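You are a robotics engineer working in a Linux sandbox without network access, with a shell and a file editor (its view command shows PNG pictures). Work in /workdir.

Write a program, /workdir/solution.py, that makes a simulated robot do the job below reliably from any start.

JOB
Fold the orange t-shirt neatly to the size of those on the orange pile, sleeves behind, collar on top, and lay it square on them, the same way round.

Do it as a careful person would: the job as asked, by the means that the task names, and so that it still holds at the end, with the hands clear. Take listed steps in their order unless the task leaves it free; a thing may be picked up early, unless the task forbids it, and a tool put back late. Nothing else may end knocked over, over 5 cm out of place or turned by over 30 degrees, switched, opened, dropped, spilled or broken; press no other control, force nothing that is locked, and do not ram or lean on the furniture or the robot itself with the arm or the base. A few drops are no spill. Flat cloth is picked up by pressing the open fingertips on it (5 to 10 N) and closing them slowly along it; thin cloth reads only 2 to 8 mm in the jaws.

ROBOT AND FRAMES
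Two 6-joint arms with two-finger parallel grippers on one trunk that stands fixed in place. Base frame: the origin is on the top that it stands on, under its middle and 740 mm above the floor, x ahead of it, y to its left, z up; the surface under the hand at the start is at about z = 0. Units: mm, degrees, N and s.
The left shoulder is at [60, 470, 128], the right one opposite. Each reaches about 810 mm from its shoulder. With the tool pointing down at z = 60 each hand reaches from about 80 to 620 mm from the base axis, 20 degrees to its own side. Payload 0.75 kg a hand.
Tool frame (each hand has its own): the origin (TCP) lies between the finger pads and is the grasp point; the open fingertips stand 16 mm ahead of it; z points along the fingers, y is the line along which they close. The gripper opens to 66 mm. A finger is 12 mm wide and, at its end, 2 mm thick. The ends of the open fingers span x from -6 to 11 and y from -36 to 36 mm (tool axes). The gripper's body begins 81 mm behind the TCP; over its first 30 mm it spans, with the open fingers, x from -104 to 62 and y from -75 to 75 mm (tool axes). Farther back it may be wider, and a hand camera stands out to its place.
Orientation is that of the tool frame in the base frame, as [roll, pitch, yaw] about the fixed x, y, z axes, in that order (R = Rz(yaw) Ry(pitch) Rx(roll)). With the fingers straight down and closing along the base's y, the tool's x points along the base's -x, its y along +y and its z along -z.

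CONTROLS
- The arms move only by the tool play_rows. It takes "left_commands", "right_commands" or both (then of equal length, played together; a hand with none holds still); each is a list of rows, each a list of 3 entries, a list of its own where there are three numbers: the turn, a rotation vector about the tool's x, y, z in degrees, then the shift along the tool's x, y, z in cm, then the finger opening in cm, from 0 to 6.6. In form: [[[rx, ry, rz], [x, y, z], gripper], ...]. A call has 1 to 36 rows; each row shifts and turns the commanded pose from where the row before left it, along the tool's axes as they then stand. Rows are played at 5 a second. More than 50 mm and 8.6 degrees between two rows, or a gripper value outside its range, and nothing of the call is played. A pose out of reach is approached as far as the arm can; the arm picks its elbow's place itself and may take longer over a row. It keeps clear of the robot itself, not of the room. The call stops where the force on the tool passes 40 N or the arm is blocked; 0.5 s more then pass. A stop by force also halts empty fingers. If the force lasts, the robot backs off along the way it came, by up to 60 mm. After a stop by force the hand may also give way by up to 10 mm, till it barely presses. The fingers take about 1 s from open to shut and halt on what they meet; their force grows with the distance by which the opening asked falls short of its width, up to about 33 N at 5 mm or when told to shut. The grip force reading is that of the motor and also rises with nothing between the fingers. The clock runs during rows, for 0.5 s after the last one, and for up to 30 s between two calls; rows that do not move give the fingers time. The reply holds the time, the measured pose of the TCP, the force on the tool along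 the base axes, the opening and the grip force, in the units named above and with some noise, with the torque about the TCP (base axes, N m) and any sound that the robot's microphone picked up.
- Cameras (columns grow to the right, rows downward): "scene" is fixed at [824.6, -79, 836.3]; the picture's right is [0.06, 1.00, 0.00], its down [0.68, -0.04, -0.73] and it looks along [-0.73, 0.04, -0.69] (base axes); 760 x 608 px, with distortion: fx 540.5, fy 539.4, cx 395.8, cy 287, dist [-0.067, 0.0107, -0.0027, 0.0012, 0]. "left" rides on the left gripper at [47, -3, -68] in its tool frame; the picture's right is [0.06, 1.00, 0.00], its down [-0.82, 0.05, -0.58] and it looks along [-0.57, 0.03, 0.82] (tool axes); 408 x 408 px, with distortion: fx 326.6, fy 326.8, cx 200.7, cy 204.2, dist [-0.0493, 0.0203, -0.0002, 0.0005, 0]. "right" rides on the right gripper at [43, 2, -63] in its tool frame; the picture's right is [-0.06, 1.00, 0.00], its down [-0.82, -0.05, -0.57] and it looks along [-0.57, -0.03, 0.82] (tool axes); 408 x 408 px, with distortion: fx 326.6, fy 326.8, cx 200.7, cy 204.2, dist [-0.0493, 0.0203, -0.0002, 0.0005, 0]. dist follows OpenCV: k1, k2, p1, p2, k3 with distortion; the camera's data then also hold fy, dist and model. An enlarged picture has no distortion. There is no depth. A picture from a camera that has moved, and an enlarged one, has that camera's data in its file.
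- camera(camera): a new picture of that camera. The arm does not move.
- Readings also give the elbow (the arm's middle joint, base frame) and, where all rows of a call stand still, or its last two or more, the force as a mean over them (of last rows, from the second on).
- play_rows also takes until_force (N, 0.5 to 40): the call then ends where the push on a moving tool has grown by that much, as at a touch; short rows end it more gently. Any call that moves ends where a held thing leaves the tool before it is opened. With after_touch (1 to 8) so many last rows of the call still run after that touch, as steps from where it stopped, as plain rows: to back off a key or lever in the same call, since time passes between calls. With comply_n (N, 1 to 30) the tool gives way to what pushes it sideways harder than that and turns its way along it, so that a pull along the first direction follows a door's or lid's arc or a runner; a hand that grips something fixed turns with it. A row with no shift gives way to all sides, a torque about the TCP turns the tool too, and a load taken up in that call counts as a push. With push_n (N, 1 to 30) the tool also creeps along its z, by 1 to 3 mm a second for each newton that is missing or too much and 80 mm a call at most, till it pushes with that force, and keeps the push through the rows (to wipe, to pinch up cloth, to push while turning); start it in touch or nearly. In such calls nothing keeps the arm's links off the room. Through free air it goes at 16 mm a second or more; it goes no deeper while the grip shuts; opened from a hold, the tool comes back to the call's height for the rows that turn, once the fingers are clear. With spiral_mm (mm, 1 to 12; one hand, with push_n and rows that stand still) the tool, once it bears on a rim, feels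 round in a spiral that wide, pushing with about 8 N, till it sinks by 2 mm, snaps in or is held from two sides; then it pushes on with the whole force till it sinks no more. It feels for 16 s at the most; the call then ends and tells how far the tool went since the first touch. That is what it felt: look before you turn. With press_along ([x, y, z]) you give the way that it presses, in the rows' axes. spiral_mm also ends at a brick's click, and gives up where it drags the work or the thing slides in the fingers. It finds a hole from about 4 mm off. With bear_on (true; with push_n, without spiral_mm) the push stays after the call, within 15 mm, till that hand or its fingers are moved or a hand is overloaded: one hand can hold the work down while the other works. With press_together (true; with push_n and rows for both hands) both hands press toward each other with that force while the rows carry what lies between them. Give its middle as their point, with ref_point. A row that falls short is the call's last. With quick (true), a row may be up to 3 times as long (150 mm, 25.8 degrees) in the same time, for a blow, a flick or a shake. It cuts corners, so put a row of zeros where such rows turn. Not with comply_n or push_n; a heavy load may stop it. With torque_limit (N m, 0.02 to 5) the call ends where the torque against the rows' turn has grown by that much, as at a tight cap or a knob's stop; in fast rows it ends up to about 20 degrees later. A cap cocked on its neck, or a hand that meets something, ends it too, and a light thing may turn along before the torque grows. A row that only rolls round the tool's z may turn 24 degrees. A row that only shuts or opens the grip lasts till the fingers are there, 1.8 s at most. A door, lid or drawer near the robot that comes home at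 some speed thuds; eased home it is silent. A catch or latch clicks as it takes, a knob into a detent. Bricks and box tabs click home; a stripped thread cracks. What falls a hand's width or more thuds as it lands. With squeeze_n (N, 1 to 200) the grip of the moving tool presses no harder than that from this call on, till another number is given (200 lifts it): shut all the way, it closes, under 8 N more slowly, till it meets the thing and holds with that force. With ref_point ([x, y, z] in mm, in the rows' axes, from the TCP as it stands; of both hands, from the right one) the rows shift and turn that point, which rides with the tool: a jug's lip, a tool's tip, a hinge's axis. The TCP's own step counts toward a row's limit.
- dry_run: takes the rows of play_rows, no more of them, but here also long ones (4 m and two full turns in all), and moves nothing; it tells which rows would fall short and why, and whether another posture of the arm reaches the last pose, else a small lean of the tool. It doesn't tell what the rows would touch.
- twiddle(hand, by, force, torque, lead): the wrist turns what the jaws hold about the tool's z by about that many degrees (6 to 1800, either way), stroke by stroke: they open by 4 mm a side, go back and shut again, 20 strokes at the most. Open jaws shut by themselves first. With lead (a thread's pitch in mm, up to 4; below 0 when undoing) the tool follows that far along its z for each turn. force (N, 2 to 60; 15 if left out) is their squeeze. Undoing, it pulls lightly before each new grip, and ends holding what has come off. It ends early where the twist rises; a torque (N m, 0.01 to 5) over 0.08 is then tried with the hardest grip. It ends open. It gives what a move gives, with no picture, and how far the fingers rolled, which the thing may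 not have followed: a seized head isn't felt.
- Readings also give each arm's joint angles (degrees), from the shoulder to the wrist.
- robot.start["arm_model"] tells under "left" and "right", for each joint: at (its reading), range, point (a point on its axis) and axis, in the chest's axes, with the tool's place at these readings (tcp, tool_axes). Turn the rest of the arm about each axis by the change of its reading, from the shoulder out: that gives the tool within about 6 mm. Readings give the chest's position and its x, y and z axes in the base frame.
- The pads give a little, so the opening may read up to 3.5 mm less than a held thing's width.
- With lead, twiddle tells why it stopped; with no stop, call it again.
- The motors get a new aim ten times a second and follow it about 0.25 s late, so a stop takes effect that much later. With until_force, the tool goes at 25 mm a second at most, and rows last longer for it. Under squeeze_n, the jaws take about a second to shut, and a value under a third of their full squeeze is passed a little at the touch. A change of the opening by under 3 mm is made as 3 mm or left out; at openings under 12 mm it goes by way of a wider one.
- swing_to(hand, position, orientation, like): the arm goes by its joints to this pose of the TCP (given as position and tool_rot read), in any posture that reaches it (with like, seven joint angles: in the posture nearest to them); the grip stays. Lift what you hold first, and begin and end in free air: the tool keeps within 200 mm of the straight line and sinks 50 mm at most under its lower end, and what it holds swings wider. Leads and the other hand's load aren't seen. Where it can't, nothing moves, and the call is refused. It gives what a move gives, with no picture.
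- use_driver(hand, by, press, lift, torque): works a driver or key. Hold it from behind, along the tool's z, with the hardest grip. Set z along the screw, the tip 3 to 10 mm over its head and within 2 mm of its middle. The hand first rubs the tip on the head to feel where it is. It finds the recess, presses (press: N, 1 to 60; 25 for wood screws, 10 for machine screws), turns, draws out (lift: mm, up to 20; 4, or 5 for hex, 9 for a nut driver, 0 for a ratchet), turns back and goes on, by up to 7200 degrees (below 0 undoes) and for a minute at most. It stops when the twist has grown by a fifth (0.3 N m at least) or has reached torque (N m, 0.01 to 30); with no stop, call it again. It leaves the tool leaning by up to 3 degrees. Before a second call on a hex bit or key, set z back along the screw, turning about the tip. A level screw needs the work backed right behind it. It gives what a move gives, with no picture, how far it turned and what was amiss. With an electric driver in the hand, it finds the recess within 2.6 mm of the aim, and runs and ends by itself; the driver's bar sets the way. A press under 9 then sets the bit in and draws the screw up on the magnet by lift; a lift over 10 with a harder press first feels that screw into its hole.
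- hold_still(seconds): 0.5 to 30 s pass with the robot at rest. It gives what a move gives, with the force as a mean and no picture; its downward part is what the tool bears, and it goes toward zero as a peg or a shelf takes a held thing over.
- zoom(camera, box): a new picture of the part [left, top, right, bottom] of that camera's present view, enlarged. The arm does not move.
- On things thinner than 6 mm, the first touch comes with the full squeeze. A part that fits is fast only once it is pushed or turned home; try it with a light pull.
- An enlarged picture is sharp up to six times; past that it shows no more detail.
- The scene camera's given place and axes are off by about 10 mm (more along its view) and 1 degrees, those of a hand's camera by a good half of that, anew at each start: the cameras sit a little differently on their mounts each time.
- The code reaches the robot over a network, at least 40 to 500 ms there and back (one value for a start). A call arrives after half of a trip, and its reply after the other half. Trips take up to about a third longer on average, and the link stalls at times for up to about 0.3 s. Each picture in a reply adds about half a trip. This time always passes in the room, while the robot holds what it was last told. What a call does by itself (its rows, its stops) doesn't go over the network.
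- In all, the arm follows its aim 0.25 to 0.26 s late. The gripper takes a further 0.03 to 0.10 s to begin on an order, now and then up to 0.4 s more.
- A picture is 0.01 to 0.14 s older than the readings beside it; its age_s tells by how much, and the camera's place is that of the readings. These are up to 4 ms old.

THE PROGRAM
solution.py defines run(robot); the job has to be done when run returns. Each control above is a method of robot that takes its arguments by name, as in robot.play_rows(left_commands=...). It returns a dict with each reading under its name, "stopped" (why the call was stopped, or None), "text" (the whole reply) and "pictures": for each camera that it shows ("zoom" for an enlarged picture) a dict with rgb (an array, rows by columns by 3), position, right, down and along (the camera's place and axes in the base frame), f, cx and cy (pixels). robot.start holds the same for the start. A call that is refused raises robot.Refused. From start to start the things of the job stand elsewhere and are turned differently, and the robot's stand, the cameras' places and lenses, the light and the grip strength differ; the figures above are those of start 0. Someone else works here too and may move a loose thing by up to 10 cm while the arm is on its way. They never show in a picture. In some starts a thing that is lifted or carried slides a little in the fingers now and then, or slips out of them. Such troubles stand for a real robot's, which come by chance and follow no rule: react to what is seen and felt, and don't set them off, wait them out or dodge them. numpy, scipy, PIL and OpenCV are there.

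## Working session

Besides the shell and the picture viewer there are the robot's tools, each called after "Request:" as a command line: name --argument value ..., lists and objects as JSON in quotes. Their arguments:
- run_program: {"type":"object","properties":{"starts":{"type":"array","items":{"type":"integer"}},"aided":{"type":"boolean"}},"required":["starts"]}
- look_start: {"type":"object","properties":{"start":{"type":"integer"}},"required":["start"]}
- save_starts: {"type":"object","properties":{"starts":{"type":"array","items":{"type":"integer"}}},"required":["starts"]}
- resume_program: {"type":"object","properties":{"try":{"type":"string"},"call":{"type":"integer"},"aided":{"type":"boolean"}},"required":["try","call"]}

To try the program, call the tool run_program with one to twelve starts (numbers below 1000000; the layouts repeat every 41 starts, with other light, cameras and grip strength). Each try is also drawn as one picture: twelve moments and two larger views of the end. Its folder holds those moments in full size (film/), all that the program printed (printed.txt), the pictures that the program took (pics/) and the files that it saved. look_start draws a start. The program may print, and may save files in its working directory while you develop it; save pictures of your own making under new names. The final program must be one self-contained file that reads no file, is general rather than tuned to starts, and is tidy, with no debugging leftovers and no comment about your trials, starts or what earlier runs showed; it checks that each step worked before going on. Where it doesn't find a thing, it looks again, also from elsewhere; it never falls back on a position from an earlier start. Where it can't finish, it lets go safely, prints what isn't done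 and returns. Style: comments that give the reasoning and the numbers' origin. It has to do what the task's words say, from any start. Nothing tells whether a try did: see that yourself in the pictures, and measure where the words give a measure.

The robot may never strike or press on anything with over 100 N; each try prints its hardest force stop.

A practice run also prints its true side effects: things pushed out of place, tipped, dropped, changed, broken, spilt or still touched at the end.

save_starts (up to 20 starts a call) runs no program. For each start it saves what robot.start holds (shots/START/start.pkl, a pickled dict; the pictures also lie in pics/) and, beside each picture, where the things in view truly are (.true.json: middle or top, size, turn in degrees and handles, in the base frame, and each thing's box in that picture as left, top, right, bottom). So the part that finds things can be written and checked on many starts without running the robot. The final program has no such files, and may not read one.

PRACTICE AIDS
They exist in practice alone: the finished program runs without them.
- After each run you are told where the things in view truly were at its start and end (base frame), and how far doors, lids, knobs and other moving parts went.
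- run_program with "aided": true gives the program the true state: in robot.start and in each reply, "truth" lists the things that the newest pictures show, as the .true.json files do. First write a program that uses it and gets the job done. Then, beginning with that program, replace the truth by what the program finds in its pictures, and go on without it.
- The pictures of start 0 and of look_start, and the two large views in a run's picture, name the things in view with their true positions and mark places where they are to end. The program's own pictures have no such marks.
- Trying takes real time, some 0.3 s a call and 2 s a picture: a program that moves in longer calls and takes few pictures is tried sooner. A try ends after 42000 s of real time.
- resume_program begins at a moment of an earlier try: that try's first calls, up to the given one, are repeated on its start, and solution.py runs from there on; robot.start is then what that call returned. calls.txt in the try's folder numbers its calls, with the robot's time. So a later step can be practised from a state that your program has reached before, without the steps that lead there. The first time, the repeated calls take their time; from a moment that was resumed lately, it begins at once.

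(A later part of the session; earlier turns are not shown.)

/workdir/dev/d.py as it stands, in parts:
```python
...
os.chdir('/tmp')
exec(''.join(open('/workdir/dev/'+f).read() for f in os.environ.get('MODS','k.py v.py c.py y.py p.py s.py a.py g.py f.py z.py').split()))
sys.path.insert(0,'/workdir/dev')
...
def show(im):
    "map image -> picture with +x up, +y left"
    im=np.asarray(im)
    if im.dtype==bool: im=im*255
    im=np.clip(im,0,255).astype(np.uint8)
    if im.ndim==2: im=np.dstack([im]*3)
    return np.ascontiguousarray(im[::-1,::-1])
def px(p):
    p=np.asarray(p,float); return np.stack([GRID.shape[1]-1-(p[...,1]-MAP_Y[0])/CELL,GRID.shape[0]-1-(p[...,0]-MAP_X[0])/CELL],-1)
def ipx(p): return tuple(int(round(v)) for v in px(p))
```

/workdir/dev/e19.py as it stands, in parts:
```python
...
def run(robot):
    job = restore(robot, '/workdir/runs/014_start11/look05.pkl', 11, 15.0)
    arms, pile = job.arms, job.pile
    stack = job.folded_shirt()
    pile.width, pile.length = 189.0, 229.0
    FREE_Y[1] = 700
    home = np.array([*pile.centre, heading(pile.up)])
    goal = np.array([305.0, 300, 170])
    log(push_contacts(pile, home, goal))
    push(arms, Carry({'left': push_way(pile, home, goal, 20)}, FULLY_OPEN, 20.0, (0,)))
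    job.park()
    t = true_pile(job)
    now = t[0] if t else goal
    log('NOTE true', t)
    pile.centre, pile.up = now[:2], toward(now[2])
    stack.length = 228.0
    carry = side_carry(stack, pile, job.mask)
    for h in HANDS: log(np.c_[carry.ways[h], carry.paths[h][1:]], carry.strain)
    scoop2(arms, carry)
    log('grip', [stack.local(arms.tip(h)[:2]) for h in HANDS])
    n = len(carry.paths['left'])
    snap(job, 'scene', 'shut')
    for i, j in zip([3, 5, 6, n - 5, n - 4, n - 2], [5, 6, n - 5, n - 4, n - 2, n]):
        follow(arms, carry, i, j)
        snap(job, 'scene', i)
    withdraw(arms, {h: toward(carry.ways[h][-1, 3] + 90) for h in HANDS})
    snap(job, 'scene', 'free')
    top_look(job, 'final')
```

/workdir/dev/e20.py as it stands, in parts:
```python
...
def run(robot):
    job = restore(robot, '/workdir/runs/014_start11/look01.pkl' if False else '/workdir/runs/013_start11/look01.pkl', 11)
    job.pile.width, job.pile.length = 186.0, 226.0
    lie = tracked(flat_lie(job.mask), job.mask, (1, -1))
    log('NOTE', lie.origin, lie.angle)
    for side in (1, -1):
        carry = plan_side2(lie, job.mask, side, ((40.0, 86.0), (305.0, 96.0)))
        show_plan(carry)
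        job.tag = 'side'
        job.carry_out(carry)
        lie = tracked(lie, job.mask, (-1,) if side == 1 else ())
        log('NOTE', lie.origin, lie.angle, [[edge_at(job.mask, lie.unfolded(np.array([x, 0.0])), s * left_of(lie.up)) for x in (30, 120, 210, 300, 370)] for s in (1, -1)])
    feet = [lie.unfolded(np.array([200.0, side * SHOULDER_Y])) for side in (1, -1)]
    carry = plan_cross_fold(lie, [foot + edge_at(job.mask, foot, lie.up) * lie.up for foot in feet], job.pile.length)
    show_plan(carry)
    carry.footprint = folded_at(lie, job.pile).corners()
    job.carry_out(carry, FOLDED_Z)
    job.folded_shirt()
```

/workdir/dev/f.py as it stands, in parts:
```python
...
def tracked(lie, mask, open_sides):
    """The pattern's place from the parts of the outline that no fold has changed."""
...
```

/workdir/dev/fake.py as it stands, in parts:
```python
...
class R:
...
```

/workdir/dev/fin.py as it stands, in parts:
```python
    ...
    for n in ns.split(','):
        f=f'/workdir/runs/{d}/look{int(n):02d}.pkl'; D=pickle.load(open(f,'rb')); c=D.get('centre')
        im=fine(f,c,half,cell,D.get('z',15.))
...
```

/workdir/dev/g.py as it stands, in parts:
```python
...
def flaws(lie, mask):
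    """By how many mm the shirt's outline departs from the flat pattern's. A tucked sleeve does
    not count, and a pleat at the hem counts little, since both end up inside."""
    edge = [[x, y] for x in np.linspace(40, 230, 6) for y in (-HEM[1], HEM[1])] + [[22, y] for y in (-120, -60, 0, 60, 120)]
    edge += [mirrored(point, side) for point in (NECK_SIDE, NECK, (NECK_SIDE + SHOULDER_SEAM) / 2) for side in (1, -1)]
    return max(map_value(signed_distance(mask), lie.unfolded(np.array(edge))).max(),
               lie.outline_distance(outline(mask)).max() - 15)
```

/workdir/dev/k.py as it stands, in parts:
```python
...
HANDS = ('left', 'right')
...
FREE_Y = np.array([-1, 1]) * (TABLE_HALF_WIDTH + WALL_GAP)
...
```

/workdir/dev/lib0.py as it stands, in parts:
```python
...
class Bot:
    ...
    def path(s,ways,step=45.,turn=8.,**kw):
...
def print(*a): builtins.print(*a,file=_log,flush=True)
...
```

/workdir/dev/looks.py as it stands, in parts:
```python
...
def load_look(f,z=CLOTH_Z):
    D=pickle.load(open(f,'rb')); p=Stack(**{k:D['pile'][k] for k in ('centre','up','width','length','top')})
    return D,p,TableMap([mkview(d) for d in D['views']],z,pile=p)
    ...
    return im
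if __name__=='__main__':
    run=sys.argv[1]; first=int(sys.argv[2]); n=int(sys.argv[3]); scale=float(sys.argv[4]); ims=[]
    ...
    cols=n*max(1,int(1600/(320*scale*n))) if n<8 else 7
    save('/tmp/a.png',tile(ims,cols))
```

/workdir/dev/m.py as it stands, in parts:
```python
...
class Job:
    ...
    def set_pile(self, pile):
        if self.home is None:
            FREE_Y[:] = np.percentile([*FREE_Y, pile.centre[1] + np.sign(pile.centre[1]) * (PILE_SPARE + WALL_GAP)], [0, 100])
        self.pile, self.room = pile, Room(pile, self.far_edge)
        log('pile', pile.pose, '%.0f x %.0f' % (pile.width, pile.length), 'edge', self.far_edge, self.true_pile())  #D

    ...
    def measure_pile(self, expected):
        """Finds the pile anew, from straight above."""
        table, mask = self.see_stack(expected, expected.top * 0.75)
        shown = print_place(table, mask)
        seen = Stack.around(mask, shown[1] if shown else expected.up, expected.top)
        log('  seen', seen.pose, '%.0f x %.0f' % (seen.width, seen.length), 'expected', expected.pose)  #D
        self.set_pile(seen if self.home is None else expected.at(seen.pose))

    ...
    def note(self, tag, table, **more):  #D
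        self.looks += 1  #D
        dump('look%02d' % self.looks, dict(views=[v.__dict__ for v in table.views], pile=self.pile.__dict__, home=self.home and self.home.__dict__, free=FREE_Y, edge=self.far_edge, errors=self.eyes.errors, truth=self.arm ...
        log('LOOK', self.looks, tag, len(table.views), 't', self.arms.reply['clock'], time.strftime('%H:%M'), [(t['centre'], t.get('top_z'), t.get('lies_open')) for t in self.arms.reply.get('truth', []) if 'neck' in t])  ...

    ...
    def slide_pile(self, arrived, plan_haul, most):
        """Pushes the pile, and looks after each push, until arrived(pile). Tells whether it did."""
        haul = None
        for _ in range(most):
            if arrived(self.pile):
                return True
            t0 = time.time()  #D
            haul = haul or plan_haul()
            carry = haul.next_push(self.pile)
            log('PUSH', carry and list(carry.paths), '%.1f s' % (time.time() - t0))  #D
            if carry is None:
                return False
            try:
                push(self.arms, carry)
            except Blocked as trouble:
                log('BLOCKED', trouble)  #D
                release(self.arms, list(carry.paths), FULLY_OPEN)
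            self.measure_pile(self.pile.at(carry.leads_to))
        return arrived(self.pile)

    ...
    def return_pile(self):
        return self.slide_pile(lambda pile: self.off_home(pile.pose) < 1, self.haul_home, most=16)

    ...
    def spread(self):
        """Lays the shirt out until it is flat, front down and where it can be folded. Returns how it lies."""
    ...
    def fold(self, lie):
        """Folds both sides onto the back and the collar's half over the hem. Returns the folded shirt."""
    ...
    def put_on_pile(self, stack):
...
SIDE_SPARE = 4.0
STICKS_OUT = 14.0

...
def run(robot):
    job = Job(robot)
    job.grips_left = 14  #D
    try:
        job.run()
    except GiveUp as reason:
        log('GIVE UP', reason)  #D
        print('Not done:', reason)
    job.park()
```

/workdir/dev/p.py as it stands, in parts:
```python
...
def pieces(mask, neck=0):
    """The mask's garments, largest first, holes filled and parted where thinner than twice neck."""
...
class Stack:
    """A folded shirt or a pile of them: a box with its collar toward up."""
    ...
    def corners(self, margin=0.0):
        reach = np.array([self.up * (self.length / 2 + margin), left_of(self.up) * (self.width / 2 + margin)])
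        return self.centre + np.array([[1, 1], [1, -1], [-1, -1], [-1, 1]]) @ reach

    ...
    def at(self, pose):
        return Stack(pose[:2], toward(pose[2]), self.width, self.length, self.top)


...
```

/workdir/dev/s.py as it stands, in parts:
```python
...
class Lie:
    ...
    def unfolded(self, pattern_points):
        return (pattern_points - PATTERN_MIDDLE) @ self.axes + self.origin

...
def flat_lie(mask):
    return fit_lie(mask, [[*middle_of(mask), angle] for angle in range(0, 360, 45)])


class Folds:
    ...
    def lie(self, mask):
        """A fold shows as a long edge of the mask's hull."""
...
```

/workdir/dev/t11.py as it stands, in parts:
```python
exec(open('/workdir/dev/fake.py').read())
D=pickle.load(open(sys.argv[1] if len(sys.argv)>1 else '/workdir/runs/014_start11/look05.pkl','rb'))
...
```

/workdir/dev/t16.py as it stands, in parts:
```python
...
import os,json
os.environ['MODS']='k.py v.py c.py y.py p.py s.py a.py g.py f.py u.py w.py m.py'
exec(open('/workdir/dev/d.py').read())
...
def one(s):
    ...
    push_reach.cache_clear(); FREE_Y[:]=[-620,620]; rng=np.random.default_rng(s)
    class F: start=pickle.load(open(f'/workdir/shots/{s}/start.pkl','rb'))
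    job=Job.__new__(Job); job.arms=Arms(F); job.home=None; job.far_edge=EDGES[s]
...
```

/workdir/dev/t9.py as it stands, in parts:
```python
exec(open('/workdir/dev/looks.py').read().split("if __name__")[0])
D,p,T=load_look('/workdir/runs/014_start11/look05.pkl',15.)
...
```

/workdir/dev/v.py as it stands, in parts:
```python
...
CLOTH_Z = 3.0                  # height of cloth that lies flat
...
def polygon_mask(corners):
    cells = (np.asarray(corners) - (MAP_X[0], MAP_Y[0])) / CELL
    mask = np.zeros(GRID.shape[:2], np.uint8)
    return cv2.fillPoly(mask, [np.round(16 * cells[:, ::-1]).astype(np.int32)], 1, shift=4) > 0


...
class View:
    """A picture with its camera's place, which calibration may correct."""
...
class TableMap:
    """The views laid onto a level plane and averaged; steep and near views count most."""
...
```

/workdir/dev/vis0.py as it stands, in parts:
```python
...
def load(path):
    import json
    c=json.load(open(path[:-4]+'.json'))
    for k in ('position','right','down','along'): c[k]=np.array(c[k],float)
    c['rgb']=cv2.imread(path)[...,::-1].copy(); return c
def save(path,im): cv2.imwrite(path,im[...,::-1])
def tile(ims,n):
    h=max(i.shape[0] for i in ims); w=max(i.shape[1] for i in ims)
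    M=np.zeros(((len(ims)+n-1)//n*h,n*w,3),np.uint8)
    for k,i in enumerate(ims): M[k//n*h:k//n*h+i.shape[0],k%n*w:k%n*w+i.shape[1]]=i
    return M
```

```bash
cd /workdir/dev; python - <<'EOF'
d=open('d.py').read()
d=d.replace("'k.py v.py c.py y.py p.py s.py a.py g.py f.py z.py'","'k.py v.py c.py y.py p.py s.py a.py g.py f.py u.py w.py m.py'")
open('d.py','w').write(d)
m=open('m.py').read()
m=m.replace('''        haul = None
        for _ in range(most):
            if arrived(self.pile):
                return True
''','''        if self.home is None and not arrived(self.pile):
            # Someone may have moved it since it was found; its place is where it lies now.
            self.measure_pile(self.pile)
            self.home = self.pile
        haul = None
        for _ in range(most):
            if arrived(self.pile):
                return True
''').replace("        return self.slide_pile(lambda pile: self.off_home","        return self.home is None or self.slide_pile(lambda pile: self.off_home")
open('m.py','w').write(m)
EOF
cat > t10.py <<'EOF'
# offline spreading decisions: t10.py RUN_startS:n,n ...
exec(open('/workdir/dev/looks.py').read().split("if __name__")[0])
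from multiprocessing import Pool
class Stop(Exception): pass
def one(a):
    d,ns=a.split(':'); s=int(d.split('start')[1])%41
    class F: start=pickle.load(open(f'/workdir/shots/{s}/start.pkl','rb'))
    job=Job(F); ims=[]
    for n in ns.split(','):
        f=f'/workdir/runs/{d}/look{int(n):02d}.pkl'
        if not os.path.exists(f): continue
        D,p,T=load_look(f); FREE_Y[:]=[-620,620]; job.far_edge=D['edge']; job.set_pile(p)
        job.table,job.mask=T,pieces(T.orange&~polygon_mask(p.corners(14)))[0]; job.tag=''
        if os.environ.get('PARK'): job.set_pile(p.at(np.array([420.,400*np.sign(p.centre[1]),180])))
        job.make_room=lambda:0
        def co(c,z=0): raise Stop(c)
        job.carry_out=co; t=time.time()
        im=show(T.colour); lie=job.folds.lie(job.mask)
        try: job.spread(); txt='FLAT'
        except GiveUp as e: txt='GIVEUP'
        except Stop as e:
            c=e.args[0]; txt=f'{job.tag} {c.strain*30:.0f}'
            for h,w in c.ways.items():
                cv2.polylines(im,[px(w[:,:2]).astype(np.int32)],False,(255,0,0) if h=='left' else (0,0,255),1); cv2.circle(im,ipx(w[0,:2]),5,(0,0,0),2)
        txt=f'{s}:{n} m{lie.match:.2f} '+txt+' %.0fs'%(time.time()-t)
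        im=cv2.resize(im[30:420,130:590],None,fx=.58,fy=.58,interpolation=cv2.INTER_AREA); cv2.putText(im,txt,(3,12),0,.45,(255,0,255),1); ims.append(im)
    return ims
save('/tmp/a.png',tile(sum(Pool(2).map(one,sys.argv[1:],1),[]),6))
EOF
for s in 0 1 11 12 14 17 20 27 35 5 8 9; do echo -n "$s:$(ls ../runs/020_start$s/look*.pkl | wc -l) "; done; echo
PARK=1 OMP_NUM_THREADS=1 timeout 570 python t10.py 020_start1:1,2,3,4,5,6 020_start11:1,2,3,4,5,6 020_start20:1,2,3,4,5,6 020_start9:1,2,3,4,5,6 020_start8:1,2,3,4,5,6 020_start17:1,2,3,4,5,6
```

```text
0:14 1:5 11:15 12:18 14:3 17:8 20:7 27:18 35:13 5:18 8:16 9:12 
```

View /tmp/a.png

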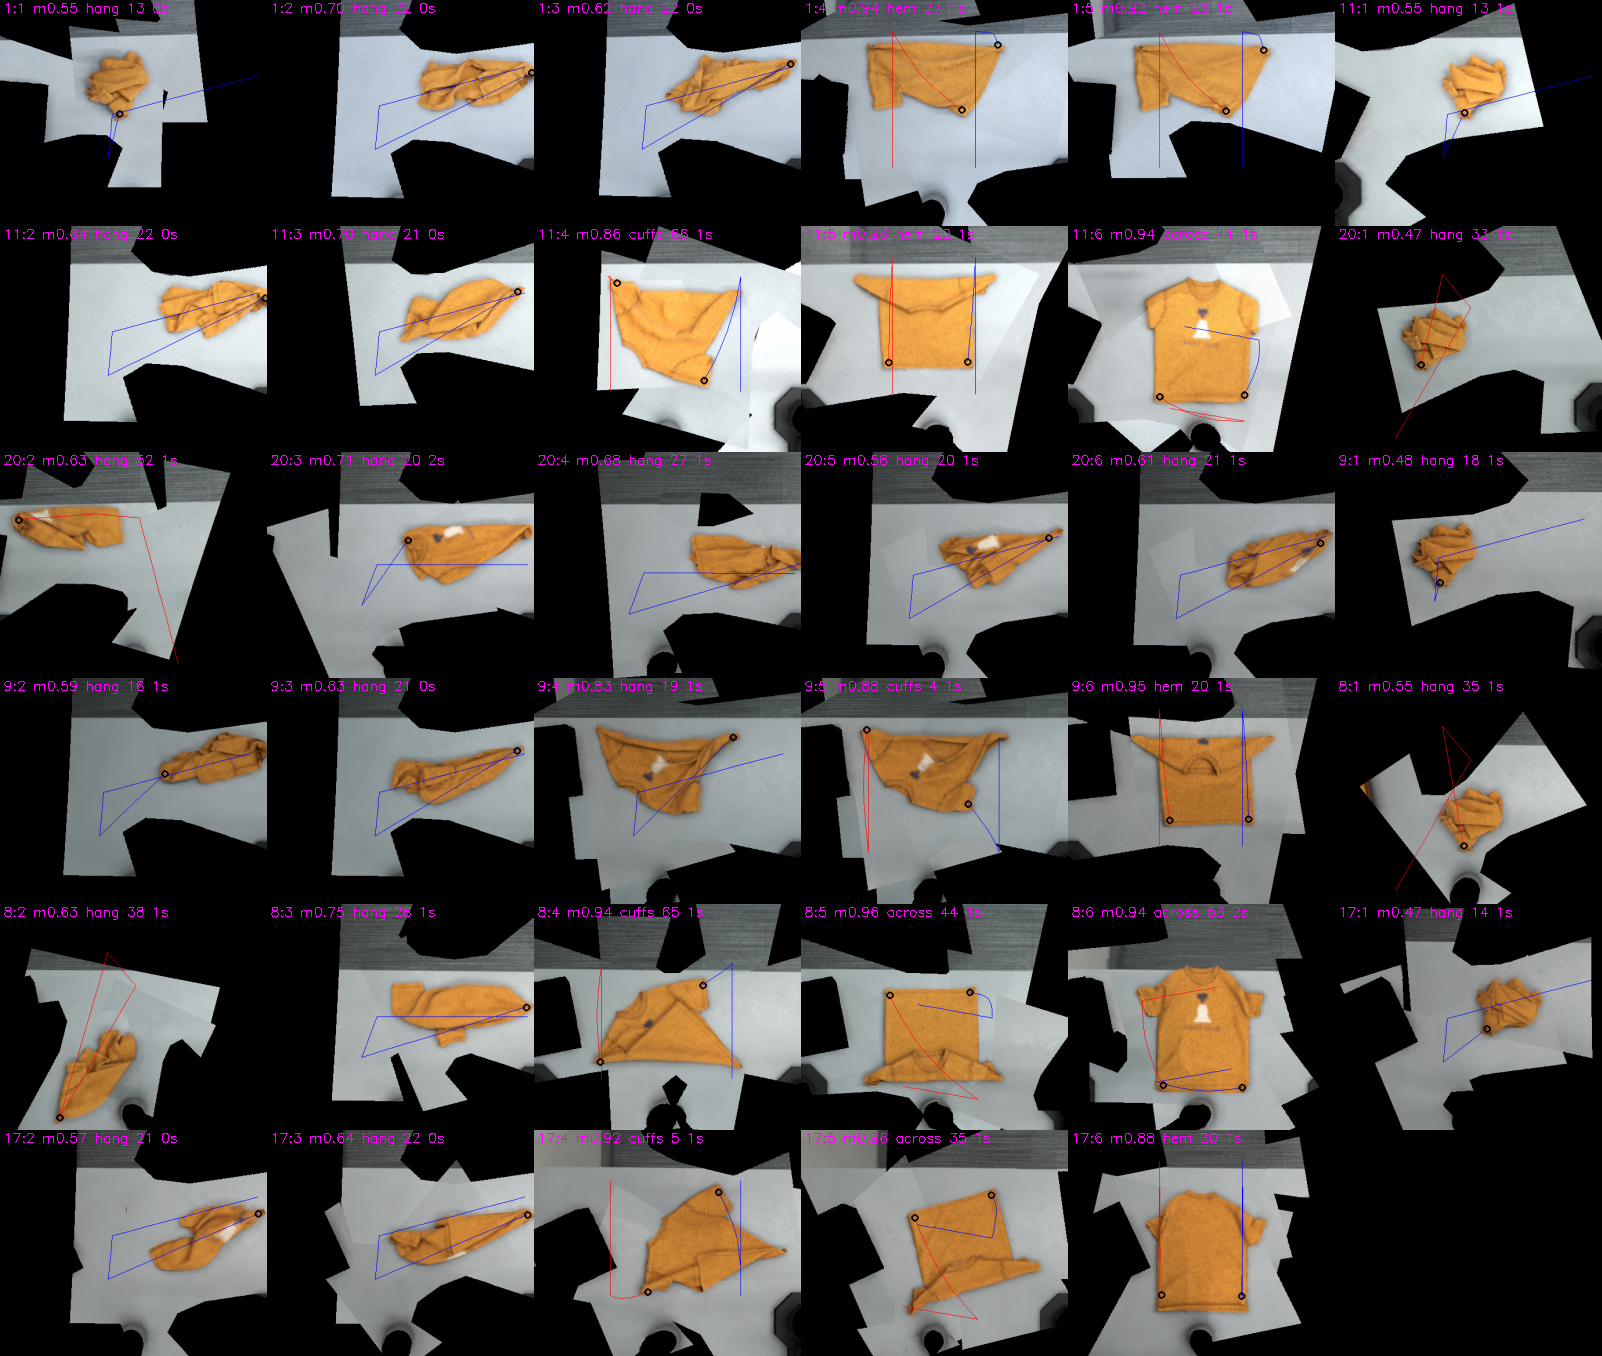

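```bash
cd /workdir/dev; cat > r.py <<'EOF'


def restore(robot, path, start, z=None):
    """Debug only: a Job from a stored look."""
    D = pickle.load(open(path, 'rb')); S = pickle.load(open('/workdir/shots/%d/start.pkl' % (start % 41), 'rb'))
    class Fake: pass
    fake = Fake(); fake.start = S
    job = Job(fake)
    job.arms.robot = job.eyes.robot = robot
    job.arms.reply = robot.start
    job.arms.commanded = D['commanded']
    job.arms.opening = {h: 66.0 for h in HANDS}
    job.eyes.errors = D['errors']; job.arms.offset = {h: D['errors'][h][:6] for h in HANDS}
    stack = lambda d: Stack(**{k: d[k] for k in ('centre', 'up', 'width', 'length', 'top')})
    job.far_edge = D["edge"]; job.set_pile(stack(D['pile'])); job.tag = 'restored'
    if D.get('home'): job.home = stack(D['home'])
    if 'free' in D: FREE_Y[:] = D['free']
    def mk(d):
        v = View.__new__(View); v.__dict__.update(d); return v
    job.table = TableMap([mk(d) for d in D['views']], z or D.get('z', CLOTH_Z), pile=job.pile)
    job.mask = pieces(job.table.orange & ~polygon_mask(job.pile.corners(14)))[0]
    return job
EOF
ls ../runs/030_start11/*.pkl ../runs/014_start11/*.pkl
cat > t7.py <<'EOF'
exec(open('/workdir/dev/fake.py').read())
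D=pickle.load(open('/workdir/runs/013_start11/look01.pkl','rb'))
job=restore(R(D['commanded']),'/workdir/runs/013_start11/look01.pkl',11); job.pile.top=42.
fs=iter(['014_start11/look02','014_start11/look04','014_start11/look05'])
def look(expected,z=CLOTH_Z):
    D=pickle.load(open('/workdir/runs/%s.pkl'%next(fs),'rb'))
    def mk(d):
        v = View.__new__(View); v.__dict__.update(d); return v
    job.table=TableMap([mk(d) for d in D['views']],z,pile=job.pile); job.mask=pieces(job.table.orange&~polygon_mask(job.pile.corners(14)))[0]
job.look=look; job.measure_pile=lambda e:job.set_pile(e)
lie=tracked(flat_lie(job.mask),job.mask,(1,-1)); print(lie.unfolded(np.zeros(2)),lie.angle,flaws(lie,job.mask))
job.put_on_pile(job.fold(lie)); print(job.return_pile())
EOF
./build.sh k.py v.py c.py y.py p.py s.py a.py g.py f.py u.py w.py m.py r.py; rm -f /tmp/log.txt; python t7.py; grep -v "  play" /tmp/log.txt | cut -c1-260
```

```text
../runs/014_start11/look01.pkl
../runs/014_start11/look02.pkl
../runs/014_start11/look03.pkl
../runs/014_start11/look04.pkl
../runs/014_start11/look05.pkl
../runs/014_start11/pilelook561.pkl
../runs/030_start11/look01.pkl
../runs/030_start11/look02.pkl
../runs/030_start11/look03.pkl
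2142 ../solution.py
[108. -27.] 1.5235663327997382 5.891615487685943
pile [316.5 475.5 154.1] 179 x 222 edge 590.0 []
  side 1 hem_x 35 [108. -27.] 1.5 over [ 73.  75.  72.  72.  71.  69.  69.  70.  68.  68.  68.  75.  75.  74.  74.  74.  73.  73.  71.  72.  73.  82.  87.  98. 103. 106.  98.  92.  85.  80.]
  grips [[ 35.  162.   29.1]
 [305.  191.   28.9]]
CARRY side+1 0.48 {'right': (array([ 138.8,  128.9,    0. , -178.5]), array([ 141.5,   28. ,   14. , -178.5])), 'left': (array([ 408. ,  165. ,    0. , -178.5]), array([ 411.4,   35. ,   14. , -178.5]))}
pinched [('right', array([138.2, 123.9,  -3. ]), array([138.8, 128.9,   0. ]), 5), ('left', array([404.2, 168.3,  -3. ]), array([408., 165.,   0.]), 5)]
  side 1 hem_x 36 [105.1 -22.9] 1.3 over [-9. -8. -6. -4. -1. -1.  2.  3.  3.  4.  4. 13. 14. 16. 18. 19. 18. 19. 16. 15. 12. 11. 10. 10. 10.  9.  9.  7.  6.  6.]
  grips [[204. 107.  42.]
 [305. 103.  38.]]
CARRY side+1 0.12 {'left': (array([ 407.9,   80. ,    0. , -178.7]), array([ 408.6,   47. ,   14. , -178.7]))}
pinched [('left', array([404.5,  83.7,  -3. ]), array([407.9,  80. ,   0. ]), 5)]
  side 1 hem_x 77 [113.2  70.1] -8.6 over [-89. -87. -84. -81. -78. -75. -74. -70. -57. -55. -52. -50. -48. -47. -44. -42. -44. -43. -41. -40. -38. -36. -37. -35. -36. -37. -37.]
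  side -1 hem_x 42 [113.2  70.1] -8.6 over [60. 61. 60. 59. 60. 59. 56. 58. 58. 55. 65. 62. 62. 62. 61. 61. 57. 53. 52. 49. 46. 43. 39. 38. 35. 34. 32. 29. 26. 25.]
  grips [[ 42.  158.   53.9]
 [305.  141.   76. ]]
CARRY side-1 0.15 {'left': (array([132.1, -85.5,   0. ,  -8.6]), array([142.9, -14.2,  14. ,  -8.6])), 'right': (array([ 394.7, -108. ,    0. ,   -8.6]), array([399.6, -75.4,  14. ,  -8.6]))}
pinched [('left', array([131.5, -80.6,  -3. ]), array([132.1, -85.5,  -0. ]), 5), ('right', array([ 391.3, -111.7,   -3. ]), array([ 394.7, -108. ,   -0. ]), 5)]
  side -1 hem_x 4 [113.2  70.1] -8.6 over [  57.   78.   84.   81.   79.   77.   78.   80.   75.   73.   73.   70.   68.   65.   71.   71.   70.   67.   67.  -99. -100. -100. -101. -102. -102. -103. -103. -104. -105. -105. -106. -107. -107.]
  grips [[  4.  173.   34.8]]
CARRY side-1 0.05 {'left': (array([ 92.3, -94.7,   0. ,  -8.6]), array([108.2,  10.3,  14. ,  -8.6]))}
pinched [('left', array([ 92. , -89.7,  -3. ]), array([ 92.3, -94.7,  -0. ]), 5)]Traceback (most recent call last):
  File "/workdir/dev/t7.py", line 12, in <module>
    job.put_on_pile(job.fold(lie)); print(job.return_pile())
                    ~~~~~~~~^^^^^
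  File "<string>", line 2047, in fold
  File "<string>", line 2037, in fold_side
  File "<string>", line 1855, in carry_out
  File "/workdir/dev/t7.py", line 6, in look
    D=pickle.load(open('/workdir/runs/%s.pkl'%next(fs),'rb'))
                                              ~~~~^^^^
StopIteration
```

```bash
cd /workdir/dev; sed -i "s/^STICKS_OUT = 14.0/STICKS_OUT = 22.0/" m.py; sed -i "s#fs=iter(.*#fs=iter(sys.argv[1:])#" t7.py; ./build.sh k.py v.py c.py y.py p.py s.py a.py g.py f.py u.py w.py m.py r.py; rm -f /tmp/log.txt; python t7.py 030_start11/look01 030_start11/look02 030_start11/look03 014_start11/look05 014_start11/look05 2>&1 | tail -5; grep -v "  play" /tmp/log.txt | cut -c1-260
```

```text
2142 ../solution.py
[108. -27.] 1.5235663327997382 5.891615487685943
True
pile [316.5 475.5 154.1] 179 x 222 edge 590.0 []
  side 1 hem_x 35 [108. -27.] 1.5 over [ 73.  75.  72.  72.  71.  69.  69.  70.  68.  68.  68.  75.  75.  74.  74.  74.  73.  73.  71.  72.  73.  82.  87.  98. 103. 106.  98.  92.  85.  80.]
  grips [[ 35.  162.   29.1]
 [305.  191.   28.9]]
CARRY side+1 0.48 {'right': (array([ 138.8,  128.9,    0. , -178.5]), array([ 141.5,   28. ,   14. , -178.5])), 'left': (array([ 408. ,  165. ,    0. , -178.5]), array([ 411.4,   35. ,   14. , -178.5]))}
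pinched [('right', array([138.2, 123.9,  -3. ]), array([138.8, 128.9,   0. ]), 5), ('left', array([404.2, 168.3,  -3. ]), array([408., 165.,   0.]), 5)]
  side 1 hem_x 20 [ 99.4 -22.4] 2.0 over [-15. -14. -15. -14. -13. -11. -11. -12. -14. -13. -14. -15.  -7.  -7. -10.  -9. -10. -12. -10. -10. -13. -13. -15. -13. -14. -15. -16. -16. -18. -21. -19.]
  side -1 hem_x 26 [ 99.4 -22.4] 2.0 over [63. 62. 63. 60. 59. 60. 59. 59. 57. 57. 57. 55. 62. 62. 62. 61. 61. 61. 61. 61. 98. 96. 94. 92. 91. 91. 91. 89. 87. 79. 59.]
  grips [[ 26.  159.   51.2]
 [305.  194.   45.9]]
CARRY side-1 1.10 {'left': (array([ 130.8, -173.4,    0. ,    2. ]), array([128.1, -97.6,  14. ,   2. ])), 'right': (array([ 410.8, -198.5,    0. ,    2. ]), array([406.7, -82.5,  14. ,   2. ]))}
pinched [('left', array([ 130.2, -168.4,   -3. ]), array([ 130.8, -173.4,   -0. ]), 5), ('right', array([ 406.9, -201.6,   -3. ]), array([ 410.8, -198.5,   -0. ]), 5)]
  side -1 hem_x 35 [ 96.  -22.3] 0.2 over [-24. -15.  -8.  -9. -26. -30. -29. -28. -27. -25. -26. -18. -17. -18. -18. -19. -19. -20. -21. -22. -23. -23. -24. -24. -24. -24. -24. -23. -26. -25.]
  shoulders [np.float64(233.0), np.float64(218.0)] [ 96.  -21.7] 0.2829064200121282 [array([72., 78., 79., 81., 83., 80., 83.]), array([93., 75., 80., 80., 82., 83., 81.])]
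CARRY cross 0.19 {'left': (array([ 512.6,   48.4,    0. , -269.7]), array([  94.4,   46.3,   22. , -269.7])), 'right': (array([ 498.3,  -87.7,    0. , -269.7]), array([ 110. ,  -89.6,   22. , -269.7]))}
pinched [('left', array([509. ,  51.8,  -3. ]), array([512.6,  48.4,  -0. ]), 5), ('right', array([494.5, -91. ,  -3. ]), array([498.3, -87.7,   0. ]), 5)]
  folded 162 x 224 sticks 12 square 0.87 [177.9 -16.9 179.8] print [-27.6   0.6]
pile [316.5 475.5 154.1] 179 x 222 edge 590.0 []
pile [316.5 475.5 154.1] 179 x 222 edge 590.0 []
  push to [263.9 202.  174.1] total 9.3
PUSH ['left'] 8.2 s
  felt {'left': np.float64(-3.00000000000008)}
pile [263.9 202.  174.1] 179 x 222 edge 590.0 []
  push to [420.1 169.  162.1] total 6.2
PUSH ['left'] 0.0 s
  felt {'left': np.float64(-3.0000000000002505)}
pile [420.1 169.  162.1] 179 x 222 edge 590.0 []
CARRY transfer 0.09 {'right': (array([ 227.7, -104.4,   25.4,  179.8]), array([454.9, 113.5,  73. , 162.1])), 'left': (array([228.5,  71.1,  25.4,  -0.2]), array([481.1, 194.8,  73. , -17.9]))}
  felt {'right': np.float64(-3.0000000000001137), 'left': np.float64(-2.9999999999999183)}
  scooped {'left': (array([228.3,  21.1,  24.4]), 5), 'right': (array([227.9, -54.4,  24.4]), 5)}
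pile [420.1 169.  162.1] 179 x 222 edge 590.0 []
  LAID off [0. 0.] 0.0
  push to [415.  434.3 190.1] total 6.8
PUSH ['left'] 5.2 s
  felt {'left': np.float64(-2.9999999999997122)}
pile [ 415.   434.3 -169.9] 179 x 222 edge 590.0 []
  push to [ 327.9  432.7 -197.9] total 4.8
PUSH ['left'] 0.0 s
  felt {'left': np.float64(-2.999999999999865)}
pile [327.9 432.7 162.1] 179 x 222 edge 590.0 []
  push to [341.5 470.3 158.1] total 3.6
PUSH ['left'] 0.0 s
  felt {'left': np.float64(-2.999999999999913)}
pile [341.5 470.3 158.1] 179 x 222 edge 590.0 []
  push to [326.7 476.2 158.1] total 2.2
PUSH ['left'] 0.0 s
  felt {'left': np.float64(-2.9999999999999485)}
pile [326.7 476.2 158.1] 179 x 222 edge 590.0 []
```

```bash
cd /workdir/dev; sed -i "s/job.grips_left = 14  #D/job.grips_left = 16  #D/" m.py; ./build.sh k.py v.py c.py y.py p.py s.py a.py g.py f.py u.py w.py m.py; mkdir -p old/v031; cp [a-z].py old/v031/
```

```text
2120 ../solution.py
```

Request:
run_program --starts '[1,9,11,17,20,5,8,0,12,27,35,2]' --aided true

```text
start 1: the program ran to its end; ended at 510 s after 237 calls; force stops 0; side effects: none; picture: runs/031_start1/film.png
truly, at the start (base frame, mm): orange t-shirt middle [427.0, 47.0, 28.0], its own corners (two of the hem, then the upper outer ends) [[492.0, 49.0, 2.0], [438.0, 124.0, 2.0], [401.0, 140.0, 1.0], [494.0, -18.0, 1.0]], the middle of its top edge [325.0, 36.0, 2.0], 21% lying open; folded orange t-shirt middle [314.0, 391.0, 31.0], turned 84.0 degrees; folded orange t-shirt middle [316.0, 404.0, 10.0], turned 81.0 degrees
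truly, at the end (base frame, mm): orange t-shirt middle [323.0, 9.0, 9.0], its own corners (two of the hem, then the upper outer ends) [[101.0, -52.0, 37.0], [147.0, 40.0, 35.0], [453.0, 89.0, 17.0], [429.0, -50.0, 29.0]], the middle of its top edge [510.0, 22.0, 4.0], 49% lying open; folded orange t-shirt middle [314.0, 391.0, 31.0], turned 84.0 degrees; folded orange t-shirt middle [316.0, 404.0, 10.0], turned 81.0 degrees

start 9: the program ran to its end; ended at 886 s after 398 calls; force stops 0; side effects: none; picture: runs/031_start9/film.png
truly, at the start (base frame, mm): orange t-shirt middle [376.0, 86.0, 28.0], its own corners (two of the hem, then the upper outer ends) [[441.0, 78.0, 2.0], [399.0, 160.0, 2.0], [365.0, 182.0, 1.0], [433.0, 12.0, 1.0]], the middle of its top edge [275.0, 90.0, 2.0], 21% lying open; folded orange t-shirt middle [421.0, 399.0, 31.0], turned 97.0 degrees; folded orange t-shirt middle [419.0, 404.0, 10.0], turned 94.0 degrees
truly, at the end (base frame, mm): orange t-shirt middle [437.0, 399.0, 62.0], its own corners (two of the hem, then the upper outer ends) [[409.0, 315.0, 43.0], [394.0, 413.0, 66.0], [384.0, 494.0, 41.0], [442.0, 314.0, 55.0]], the middle of its top edge [343.0, 357.0, 44.0], 27% lying open; folded orange t-shirt middle [416.0, 398.0, 31.0], turned 100.0 degrees

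start 11: the program crashed; ended at 436 s after 205 calls; force stops 0; side effects: none; picture: runs/031_start11/film.png
truly, at the start (base frame, mm): orange t-shirt middle [423.0, -30.0, 28.0], its own corners (two of the hem, then the upper outer ends) [[484.0, -54.0, 2.0], [464.0, 36.0, 2.0], [437.0, 66.0, 1.0], [459.0, -116.0, 1.0]], the middle of its top edge [326.0, 0.0, 2.0], 21% lying open; folded orange t-shirt middle [316.0, 475.0, 31.0], turned 63.0 degrees; folded orange t-shirt middle [323.0, 476.0, 10.0], turned 61.0 degrees
truly, at the end (base frame, mm): orange t-shirt middle [326.0, 9.0, 7.0], its own corners (two of the hem, then the upper outer ends) [[143.0, -64.0, 29.0], [121.0, 157.0, 2.0], [439.0, 129.0, 1.0], [398.0, -70.0, 27.0]], the middle of its top edge [518.0, -34.0, 2.0], 70% lying open
Traceback (most recent call last):
  File "solution.py", line 2116, in run
    job.run()
    ~~~~~~~^^
  File "solution.py", line 2095, in run
    self.put_on_pile(self.fold(self.spread()))
                     ~~~~~~~~~^^^^^^^^^^^^^^^
  File "solution.py", line 2045, in fold
    lie = self.fold_side(lie, first, (-first,), 0.0)
  File "solution.py", line 2037, in fold_side
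    self.carry_out(carry)
    ~~~~~~~~~~~~~~^^^^^^^
  File "solution.py", line 1855, in carry_out
    self.look(carry.footprint if done and carry.footprint is not None else outline(self.mask), z)
    ~~~~~~~~~^^^^^^^^^^^^^^^^^^^^^^^^^^^^^^^^^^^^^^^^^^^^^^^^^^^^^^^^^^^^^^^^^^^^^^^^^^^^^^^^^^^^
  File "solution.py", line 1825, in look
    self.park()
    ~~~~~~~~~^^
  File "solution.py", line 1813, in park
    self.arms.go_park(hand)
    ~~~~~~~~~~~~~~~~~^^^^^^
  File "solution.py", line 298, in go_park
    self.play([({hand: self.park[hand]}, FULLY_OPEN, ROW_MM)])
    ~~~~~~~~~^^^^^^^^^^^^^^^^^^^^^^^^^^^^^^^^^^^^^^^^^^^^^^^^^
  File "solution.py", line 259, in play
    raise Blocked(trouble)
<run_path>.Blocked: left hand out of reach, approached as far as the arm can

start 17: the program ran to its end; ended at 1140 s after 512 calls; force stops 3, the hardest at 48 N; side effects: club pile was pushed out of place; club pile was pushed out of place; picture: runs/031_start17/film.png
truly, at the start (base frame, mm): orange t-shirt middle [365.0, -132.0, 28.0], its own corners (two of the hem, then the upper outer ends) [[416.0, -173.0, 2.0], [425.0, -82.0, 2.0], [408.0, -45.0, 1.0], [373.0, -225.0, 1.0]], the middle of its top edge [282.0, -73.0, 2.0], 20% lying open; folded orange t-shirt middle [305.0, 309.0, 31.0], turned 116.0 degrees; folded orange t-shirt middle [303.0, 320.0, 10.0], turned 113.0 degrees
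truly, at the end (base frame, mm): orange t-shirt middle [203.0, 233.0, 45.0], its own corners (two of the hem, then the upper outer ends) [[179.0, 143.0, 46.0], [153.0, 202.0, 50.0], [138.0, 210.0, 40.0], [238.0, 170.0, 57.0]], the middle of its top edge [122.0, 175.0, 30.0], 27% lying open; folded orange t-shirt middle [343.0, 221.0, 10.0], turned 108.0 degrees; folded orange t-shirt middle [191.0, 172.0, 25.0], turned 157.0 degrees
Not done: the pile is not to be seen

start 20: the program crashed; ended at 432 s after 210 calls; force stops 0; side effects: none; picture: runs/031_start20/film.png
truly, at the start (base frame, mm): orange t-shirt middle [330.0, 115.0, 28.0], its own corners (two of the hem, then the upper outer ends) [[389.0, 86.0, 2.0], [377.0, 177.0, 2.0], [352.0, 209.0, 1.0], [358.0, 26.0, 1.0]], the middle of its top edge [236.0, 154.0, 2.0], 21% lying open; folded orange t-shirt middle [329.0, 546.0, 31.0], turned 77.0 degrees; folded orange t-shirt middle [333.0, 557.0, 10.0], turned 75.0 degrees
truly, at the end (base frame, mm): orange t-shirt middle [291.0, 3.0, 10.0], its own corners (two of the hem, then the upper outer ends) [[78.0, -17.0, 19.0], [119.0, 8.0, 26.0], [397.0, 17.0, 22.0], [425.0, -75.0, 8.0]], the middle of its top edge [480.0, 10.0, 2.0], 48% lying open
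Traceback (most recent call last):
  File "solution.py", line 2116, in run
    job.run()
    ~~~~~~~^^
  File "solution.py", line 2095, in run
    self.put_on_pile(self.fold(self.spread()))
                     ~~~~~~~~~^^^^^^^^^^^^^^^
  File "solution.py", line 2047, in fold
    lie = self.fold_side(lie, -first, (), np.clip(0.7 * narrow, -10, 10))
  File "solution.py", line 2037, in fold_side
    self.carry_out(carry)
    ~~~~~~~~~~~~~~^^^^^^^
  File "solution.py", line 1855, in carry_out
    self.look(carry.footprint if done and carry.footprint is not None else outline(self.mask), z)
    ~~~~~~~~~^^^^^^^^^^^^^^^^^^^^^^^^^^^^^^^^^^^^^^^^^^^^^^^^^^^^^^^^^^^^^^^^^^^^^^^^^^^^^^^^^^^^
  File "solution.py", line 1825, in look
    self.park()
    ~~~~~~~~~^^
  File "solution.py", line 1813, in park
    self.arms.go_park(hand)
    ~~~~~~~~~~~~~~~~~^^^^^^
  File "solution.py", line 298, in go_park
    self.play([({hand: self.park[hand]}, FULLY_OPEN, ROW_MM)])
    ~~~~~~~~~^^^^^^^^^^^^^^^^^^^^^^^^^^^^^^^^^^^^^^^^^^^^^^^^^
  File "solution.py", line 259, in play
    raise Blocked(trouble)
<run_path>.Blocked: left hand out of reach, approached as far as the arm can

start 5: the program did not end by itself; ended at 159 s after 95 calls; force stops 0; side effects: none; picture: runs/031_start5/film.png
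truly, at the start (base frame, mm): orange t-shirt middle [332.0, -153.0, 28.0], its own corners (two of the hem, then the upper outer ends) [[397.0, -155.0, 2.0], [348.0, -78.0, 2.0], [312.0, -59.0, 1.0], [395.0, -222.0, 1.0]], the middle of its top edge [230.0, -158.0, 2.0], 21% lying open; folded orange t-shirt middle [225.0, 249.0, 31.0], turned 93.0 degrees; folded orange t-shirt middle [224.0, 256.0, 10.0], turned 90.0 degrees
truly, at the end (base frame, mm): orange t-shirt middle [332.0, -153.0, 28.0], its own corners (two of the hem, then the upper outer ends) [[397.0, -155.0, 2.0], [348.0, -78.0, 2.0], [312.0, -59.0, 1.0], [395.0, -222.0, 1.0]], the middle of its top edge [230.0, -158.0, 2.0], 21% lying open; folded orange t-shirt middle [225.0, 249.0, 31.0], turned 93.0 degrees

start 8: the program ran to its end; ended at 838 s after 320 calls; force stops 0; side effects: none; picture: runs/031_start8/film.png
truly, at the start (base frame, mm): orange t-shirt middle [238.0, -16.0, 28.0], its own corners (two of the hem, then the upper outer ends) [[301.0, -33.0, 2.0], [272.0, 54.0, 2.0], [241.0, 81.0, 1.0], [283.0, -98.0, 1.0]], the middle of its top edge [138.0, 3.0, 2.0], 20% lying open; folded orange t-shirt middle [309.0, 410.0, 31.0], turned 102.0 degrees; folded orange t-shirt middle [307.0, 412.0, 10.0], turned 99.0 degrees
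truly, at the end (base frame, mm): orange t-shirt middle [265.0, 16.0, 9.0], its own corners (two of the hem, then the upper outer ends) [[72.0, -58.0, 36.0], [102.0, 84.0, 30.0], [395.0, 69.0, 21.0], [339.0, -51.0, 38.0]], the middle of its top edge [458.0, 37.0, 3.0], 49% lying open; folded orange t-shirt middle [309.0, 410.0, 31.0], turned 102.0 degrees; folded orange t-shirt middle [307.0, 412.0, 10.0], turned 99.0 degrees

start 0: the program ran to its end; ended at 738 s after 334 calls; force stops 1, the hardest at 40 N; side effects: club pile was pushed out of place; picture: runs/031_start0/film.png
truly, at the start (base frame, mm): orange t-shirt middle [172.0, 59.0, 28.0], its own corners (two of the hem, then the upper outer ends) [[111.0, 81.0, 2.0], [133.0, -8.0, 2.0], [161.0, -37.0, 1.0], [134.0, 144.0, 1.0]], the middle of its top edge [270.0, 31.0, 2.0], 20% lying open; folded orange t-shirt middle [106.0, -209.0, 31.0], turned -59.0 degrees; folded orange t-shirt middle [108.0, -220.0, 10.0], turned -62.0 degrees
truly, at the end (base frame, mm): orange t-shirt middle [267.0, 82.0, 12.0], its own corners (two of the hem, then the upper outer ends) [[155.0, -89.0, 2.0], [98.0, 94.0, 2.0], [359.0, 163.0, 10.0], [358.0, 112.0, 34.0]], the middle of its top edge [435.0, 120.0, 7.0], 37% lying open
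Not done: the pile is not to be seen

start 12: the program ran to its end; ended at 1091 s after 520 calls; force stops 3, the hardest at 51 N; side effects: club pile was pushed out of place; club pile was pushed out of place; picture: runs/031_start12/film.png
truly, at the start (base frame, mm): orange t-shirt middle [110.0, 155.0, 28.0], its own corners (two of the hem, then the upper outer ends) [[46.0, 170.0, 2.0], [79.0, 84.0, 2.0], [110.0, 58.0, 1.0], [62.0, 235.0, 1.0]], the middle of its top edge [210.0, 139.0, 2.0], 21% lying open; folded orange t-shirt middle [191.0, -237.0, 31.0], turned -120.0 degrees; folded orange t-shirt middle [183.0, -239.0, 10.0], turned -123.0 degrees
truly, at the end (base frame, mm): orange t-shirt middle [288.0, 18.0, 41.0], its own corners (two of the hem, then the upper outer ends) [[336.0, -22.0, 33.0], [226.0, -8.0, 38.0], [196.0, 16.0, 27.0], [361.0, -20.0, 22.0]], the middle of its top edge [255.0, -98.0, 22.0], 25% lying open; folded orange t-shirt middle [228.0, 160.0, 34.0], turned 120.0 degrees
Not done: the pile is not to be seen

start 27: the program ran to its end; ended at 923 s after 374 calls; force stops 2, the hardest at 41 N; side effects: club pile was pushed out of place; picture: runs/031_start27/film.png
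truly, at the start (base frame, mm): orange t-shirt middle [168.0, 185.0, 28.0], its own corners (two of the hem, then the upper outer ends) [[112.0, 219.0, 2.0], [115.0, 127.0, 2.0], [137.0, 93.0, 1.0], [148.0, 276.0, 1.0]], the middle of its top edge [258.0, 138.0, 2.0], 20% lying open; folded orange t-shirt middle [215.0, -248.0, 31.0], turned -78.0 degrees; folded orange t-shirt middle [217.0, -250.0, 10.0], turned -81.0 degrees
truly, at the end (base frame, mm): orange t-shirt middle [189.0, -18.0, 17.0], its own corners (two of the hem, then the upper outer ends) [[108.0, -49.0, 18.0], [128.0, 50.0, 14.0], [214.0, 44.0, 9.0], [230.0, -142.0, 1.0]], the middle of its top edge [70.0, -25.0, 2.0], 29% lying open
Not done: the pile cannot be brought within reach

start 35: the program did not end by itself; ended at 150 s after 97 calls; force stops 0; side effects: none; picture: runs/031_start35/film.png
truly, at the start (base frame, mm): orange t-shirt middle [101.0, 145.0, 28.0], its own corners (two of the hem, then the upper outer ends) [[36.0, 150.0, 2.0], [82.0, 70.0, 2.0], [117.0, 50.0, 1.0], [42.0, 217.0, 1.0]], the middle of its top edge [203.0, 145.0, 2.0], 20% lying open; folded orange t-shirt middle [207.0, -169.0, 31.0], turned -59.0 degrees; folded orange t-shirt middle [210.0, -180.0, 10.0], turned -61.0 degrees
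truly, at the end (base frame, mm): orange t-shirt middle [101.0, 145.0, 28.0], its own corners (two of the hem, then the upper outer ends) [[36.0, 150.0, 2.0], [82.0, 70.0, 2.0], [117.0, 50.0, 1.0], [42.0, 217.0, 1.0]], the middle of its top edge [203.0, 145.0, 2.0], 20% lying open; folded orange t-shirt middle [207.0, -169.0, 31.0], turned -59.0 degrees; folded orange t-shirt middle [210.0, -180.0, 10.0], turned -61.0 degrees

start 2: the program ran to its end; ended at 783 s after 371 calls; force stops 1, the hardest at 50 N; side effects: none; picture: runs/031_start2/film.png
truly, at the start (base frame, mm): orange t-shirt middle [366.0, -32.0, 28.0], its own corners (two of the hem, then the upper outer ends) [[424.0, -62.0, 2.0], [413.0, 29.0, 2.0], [388.0, 62.0, 1.0], [393.0, -121.0, 1.0]], the middle of its top edge [272.0, 7.0, 2.0], 20% lying open; folded orange t-shirt middle [310.0, 346.0, 31.0], turned 61.0 degrees; folded orange t-shirt middle [317.0, 348.0, 10.0], turned 59.0 degrees
truly, at the end (base frame, mm): orange t-shirt middle [331.0, 348.0, 62.0], its own corners (two of the hem, then the upper outer ends) [[264.0, 346.0, 49.0], [284.0, 384.0, 52.0], [313.0, 418.0, 50.0], [278.0, 306.0, 55.0]], the middle of its top edge [231.0, 391.0, 43.0], 28% lying open; folded orange t-shirt middle [320.0, 357.0, 31.0], turned 67.0 degrees; folded orange t-shirt middle [319.0, 358.0, 10.0], turned 67.0 degrees
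```

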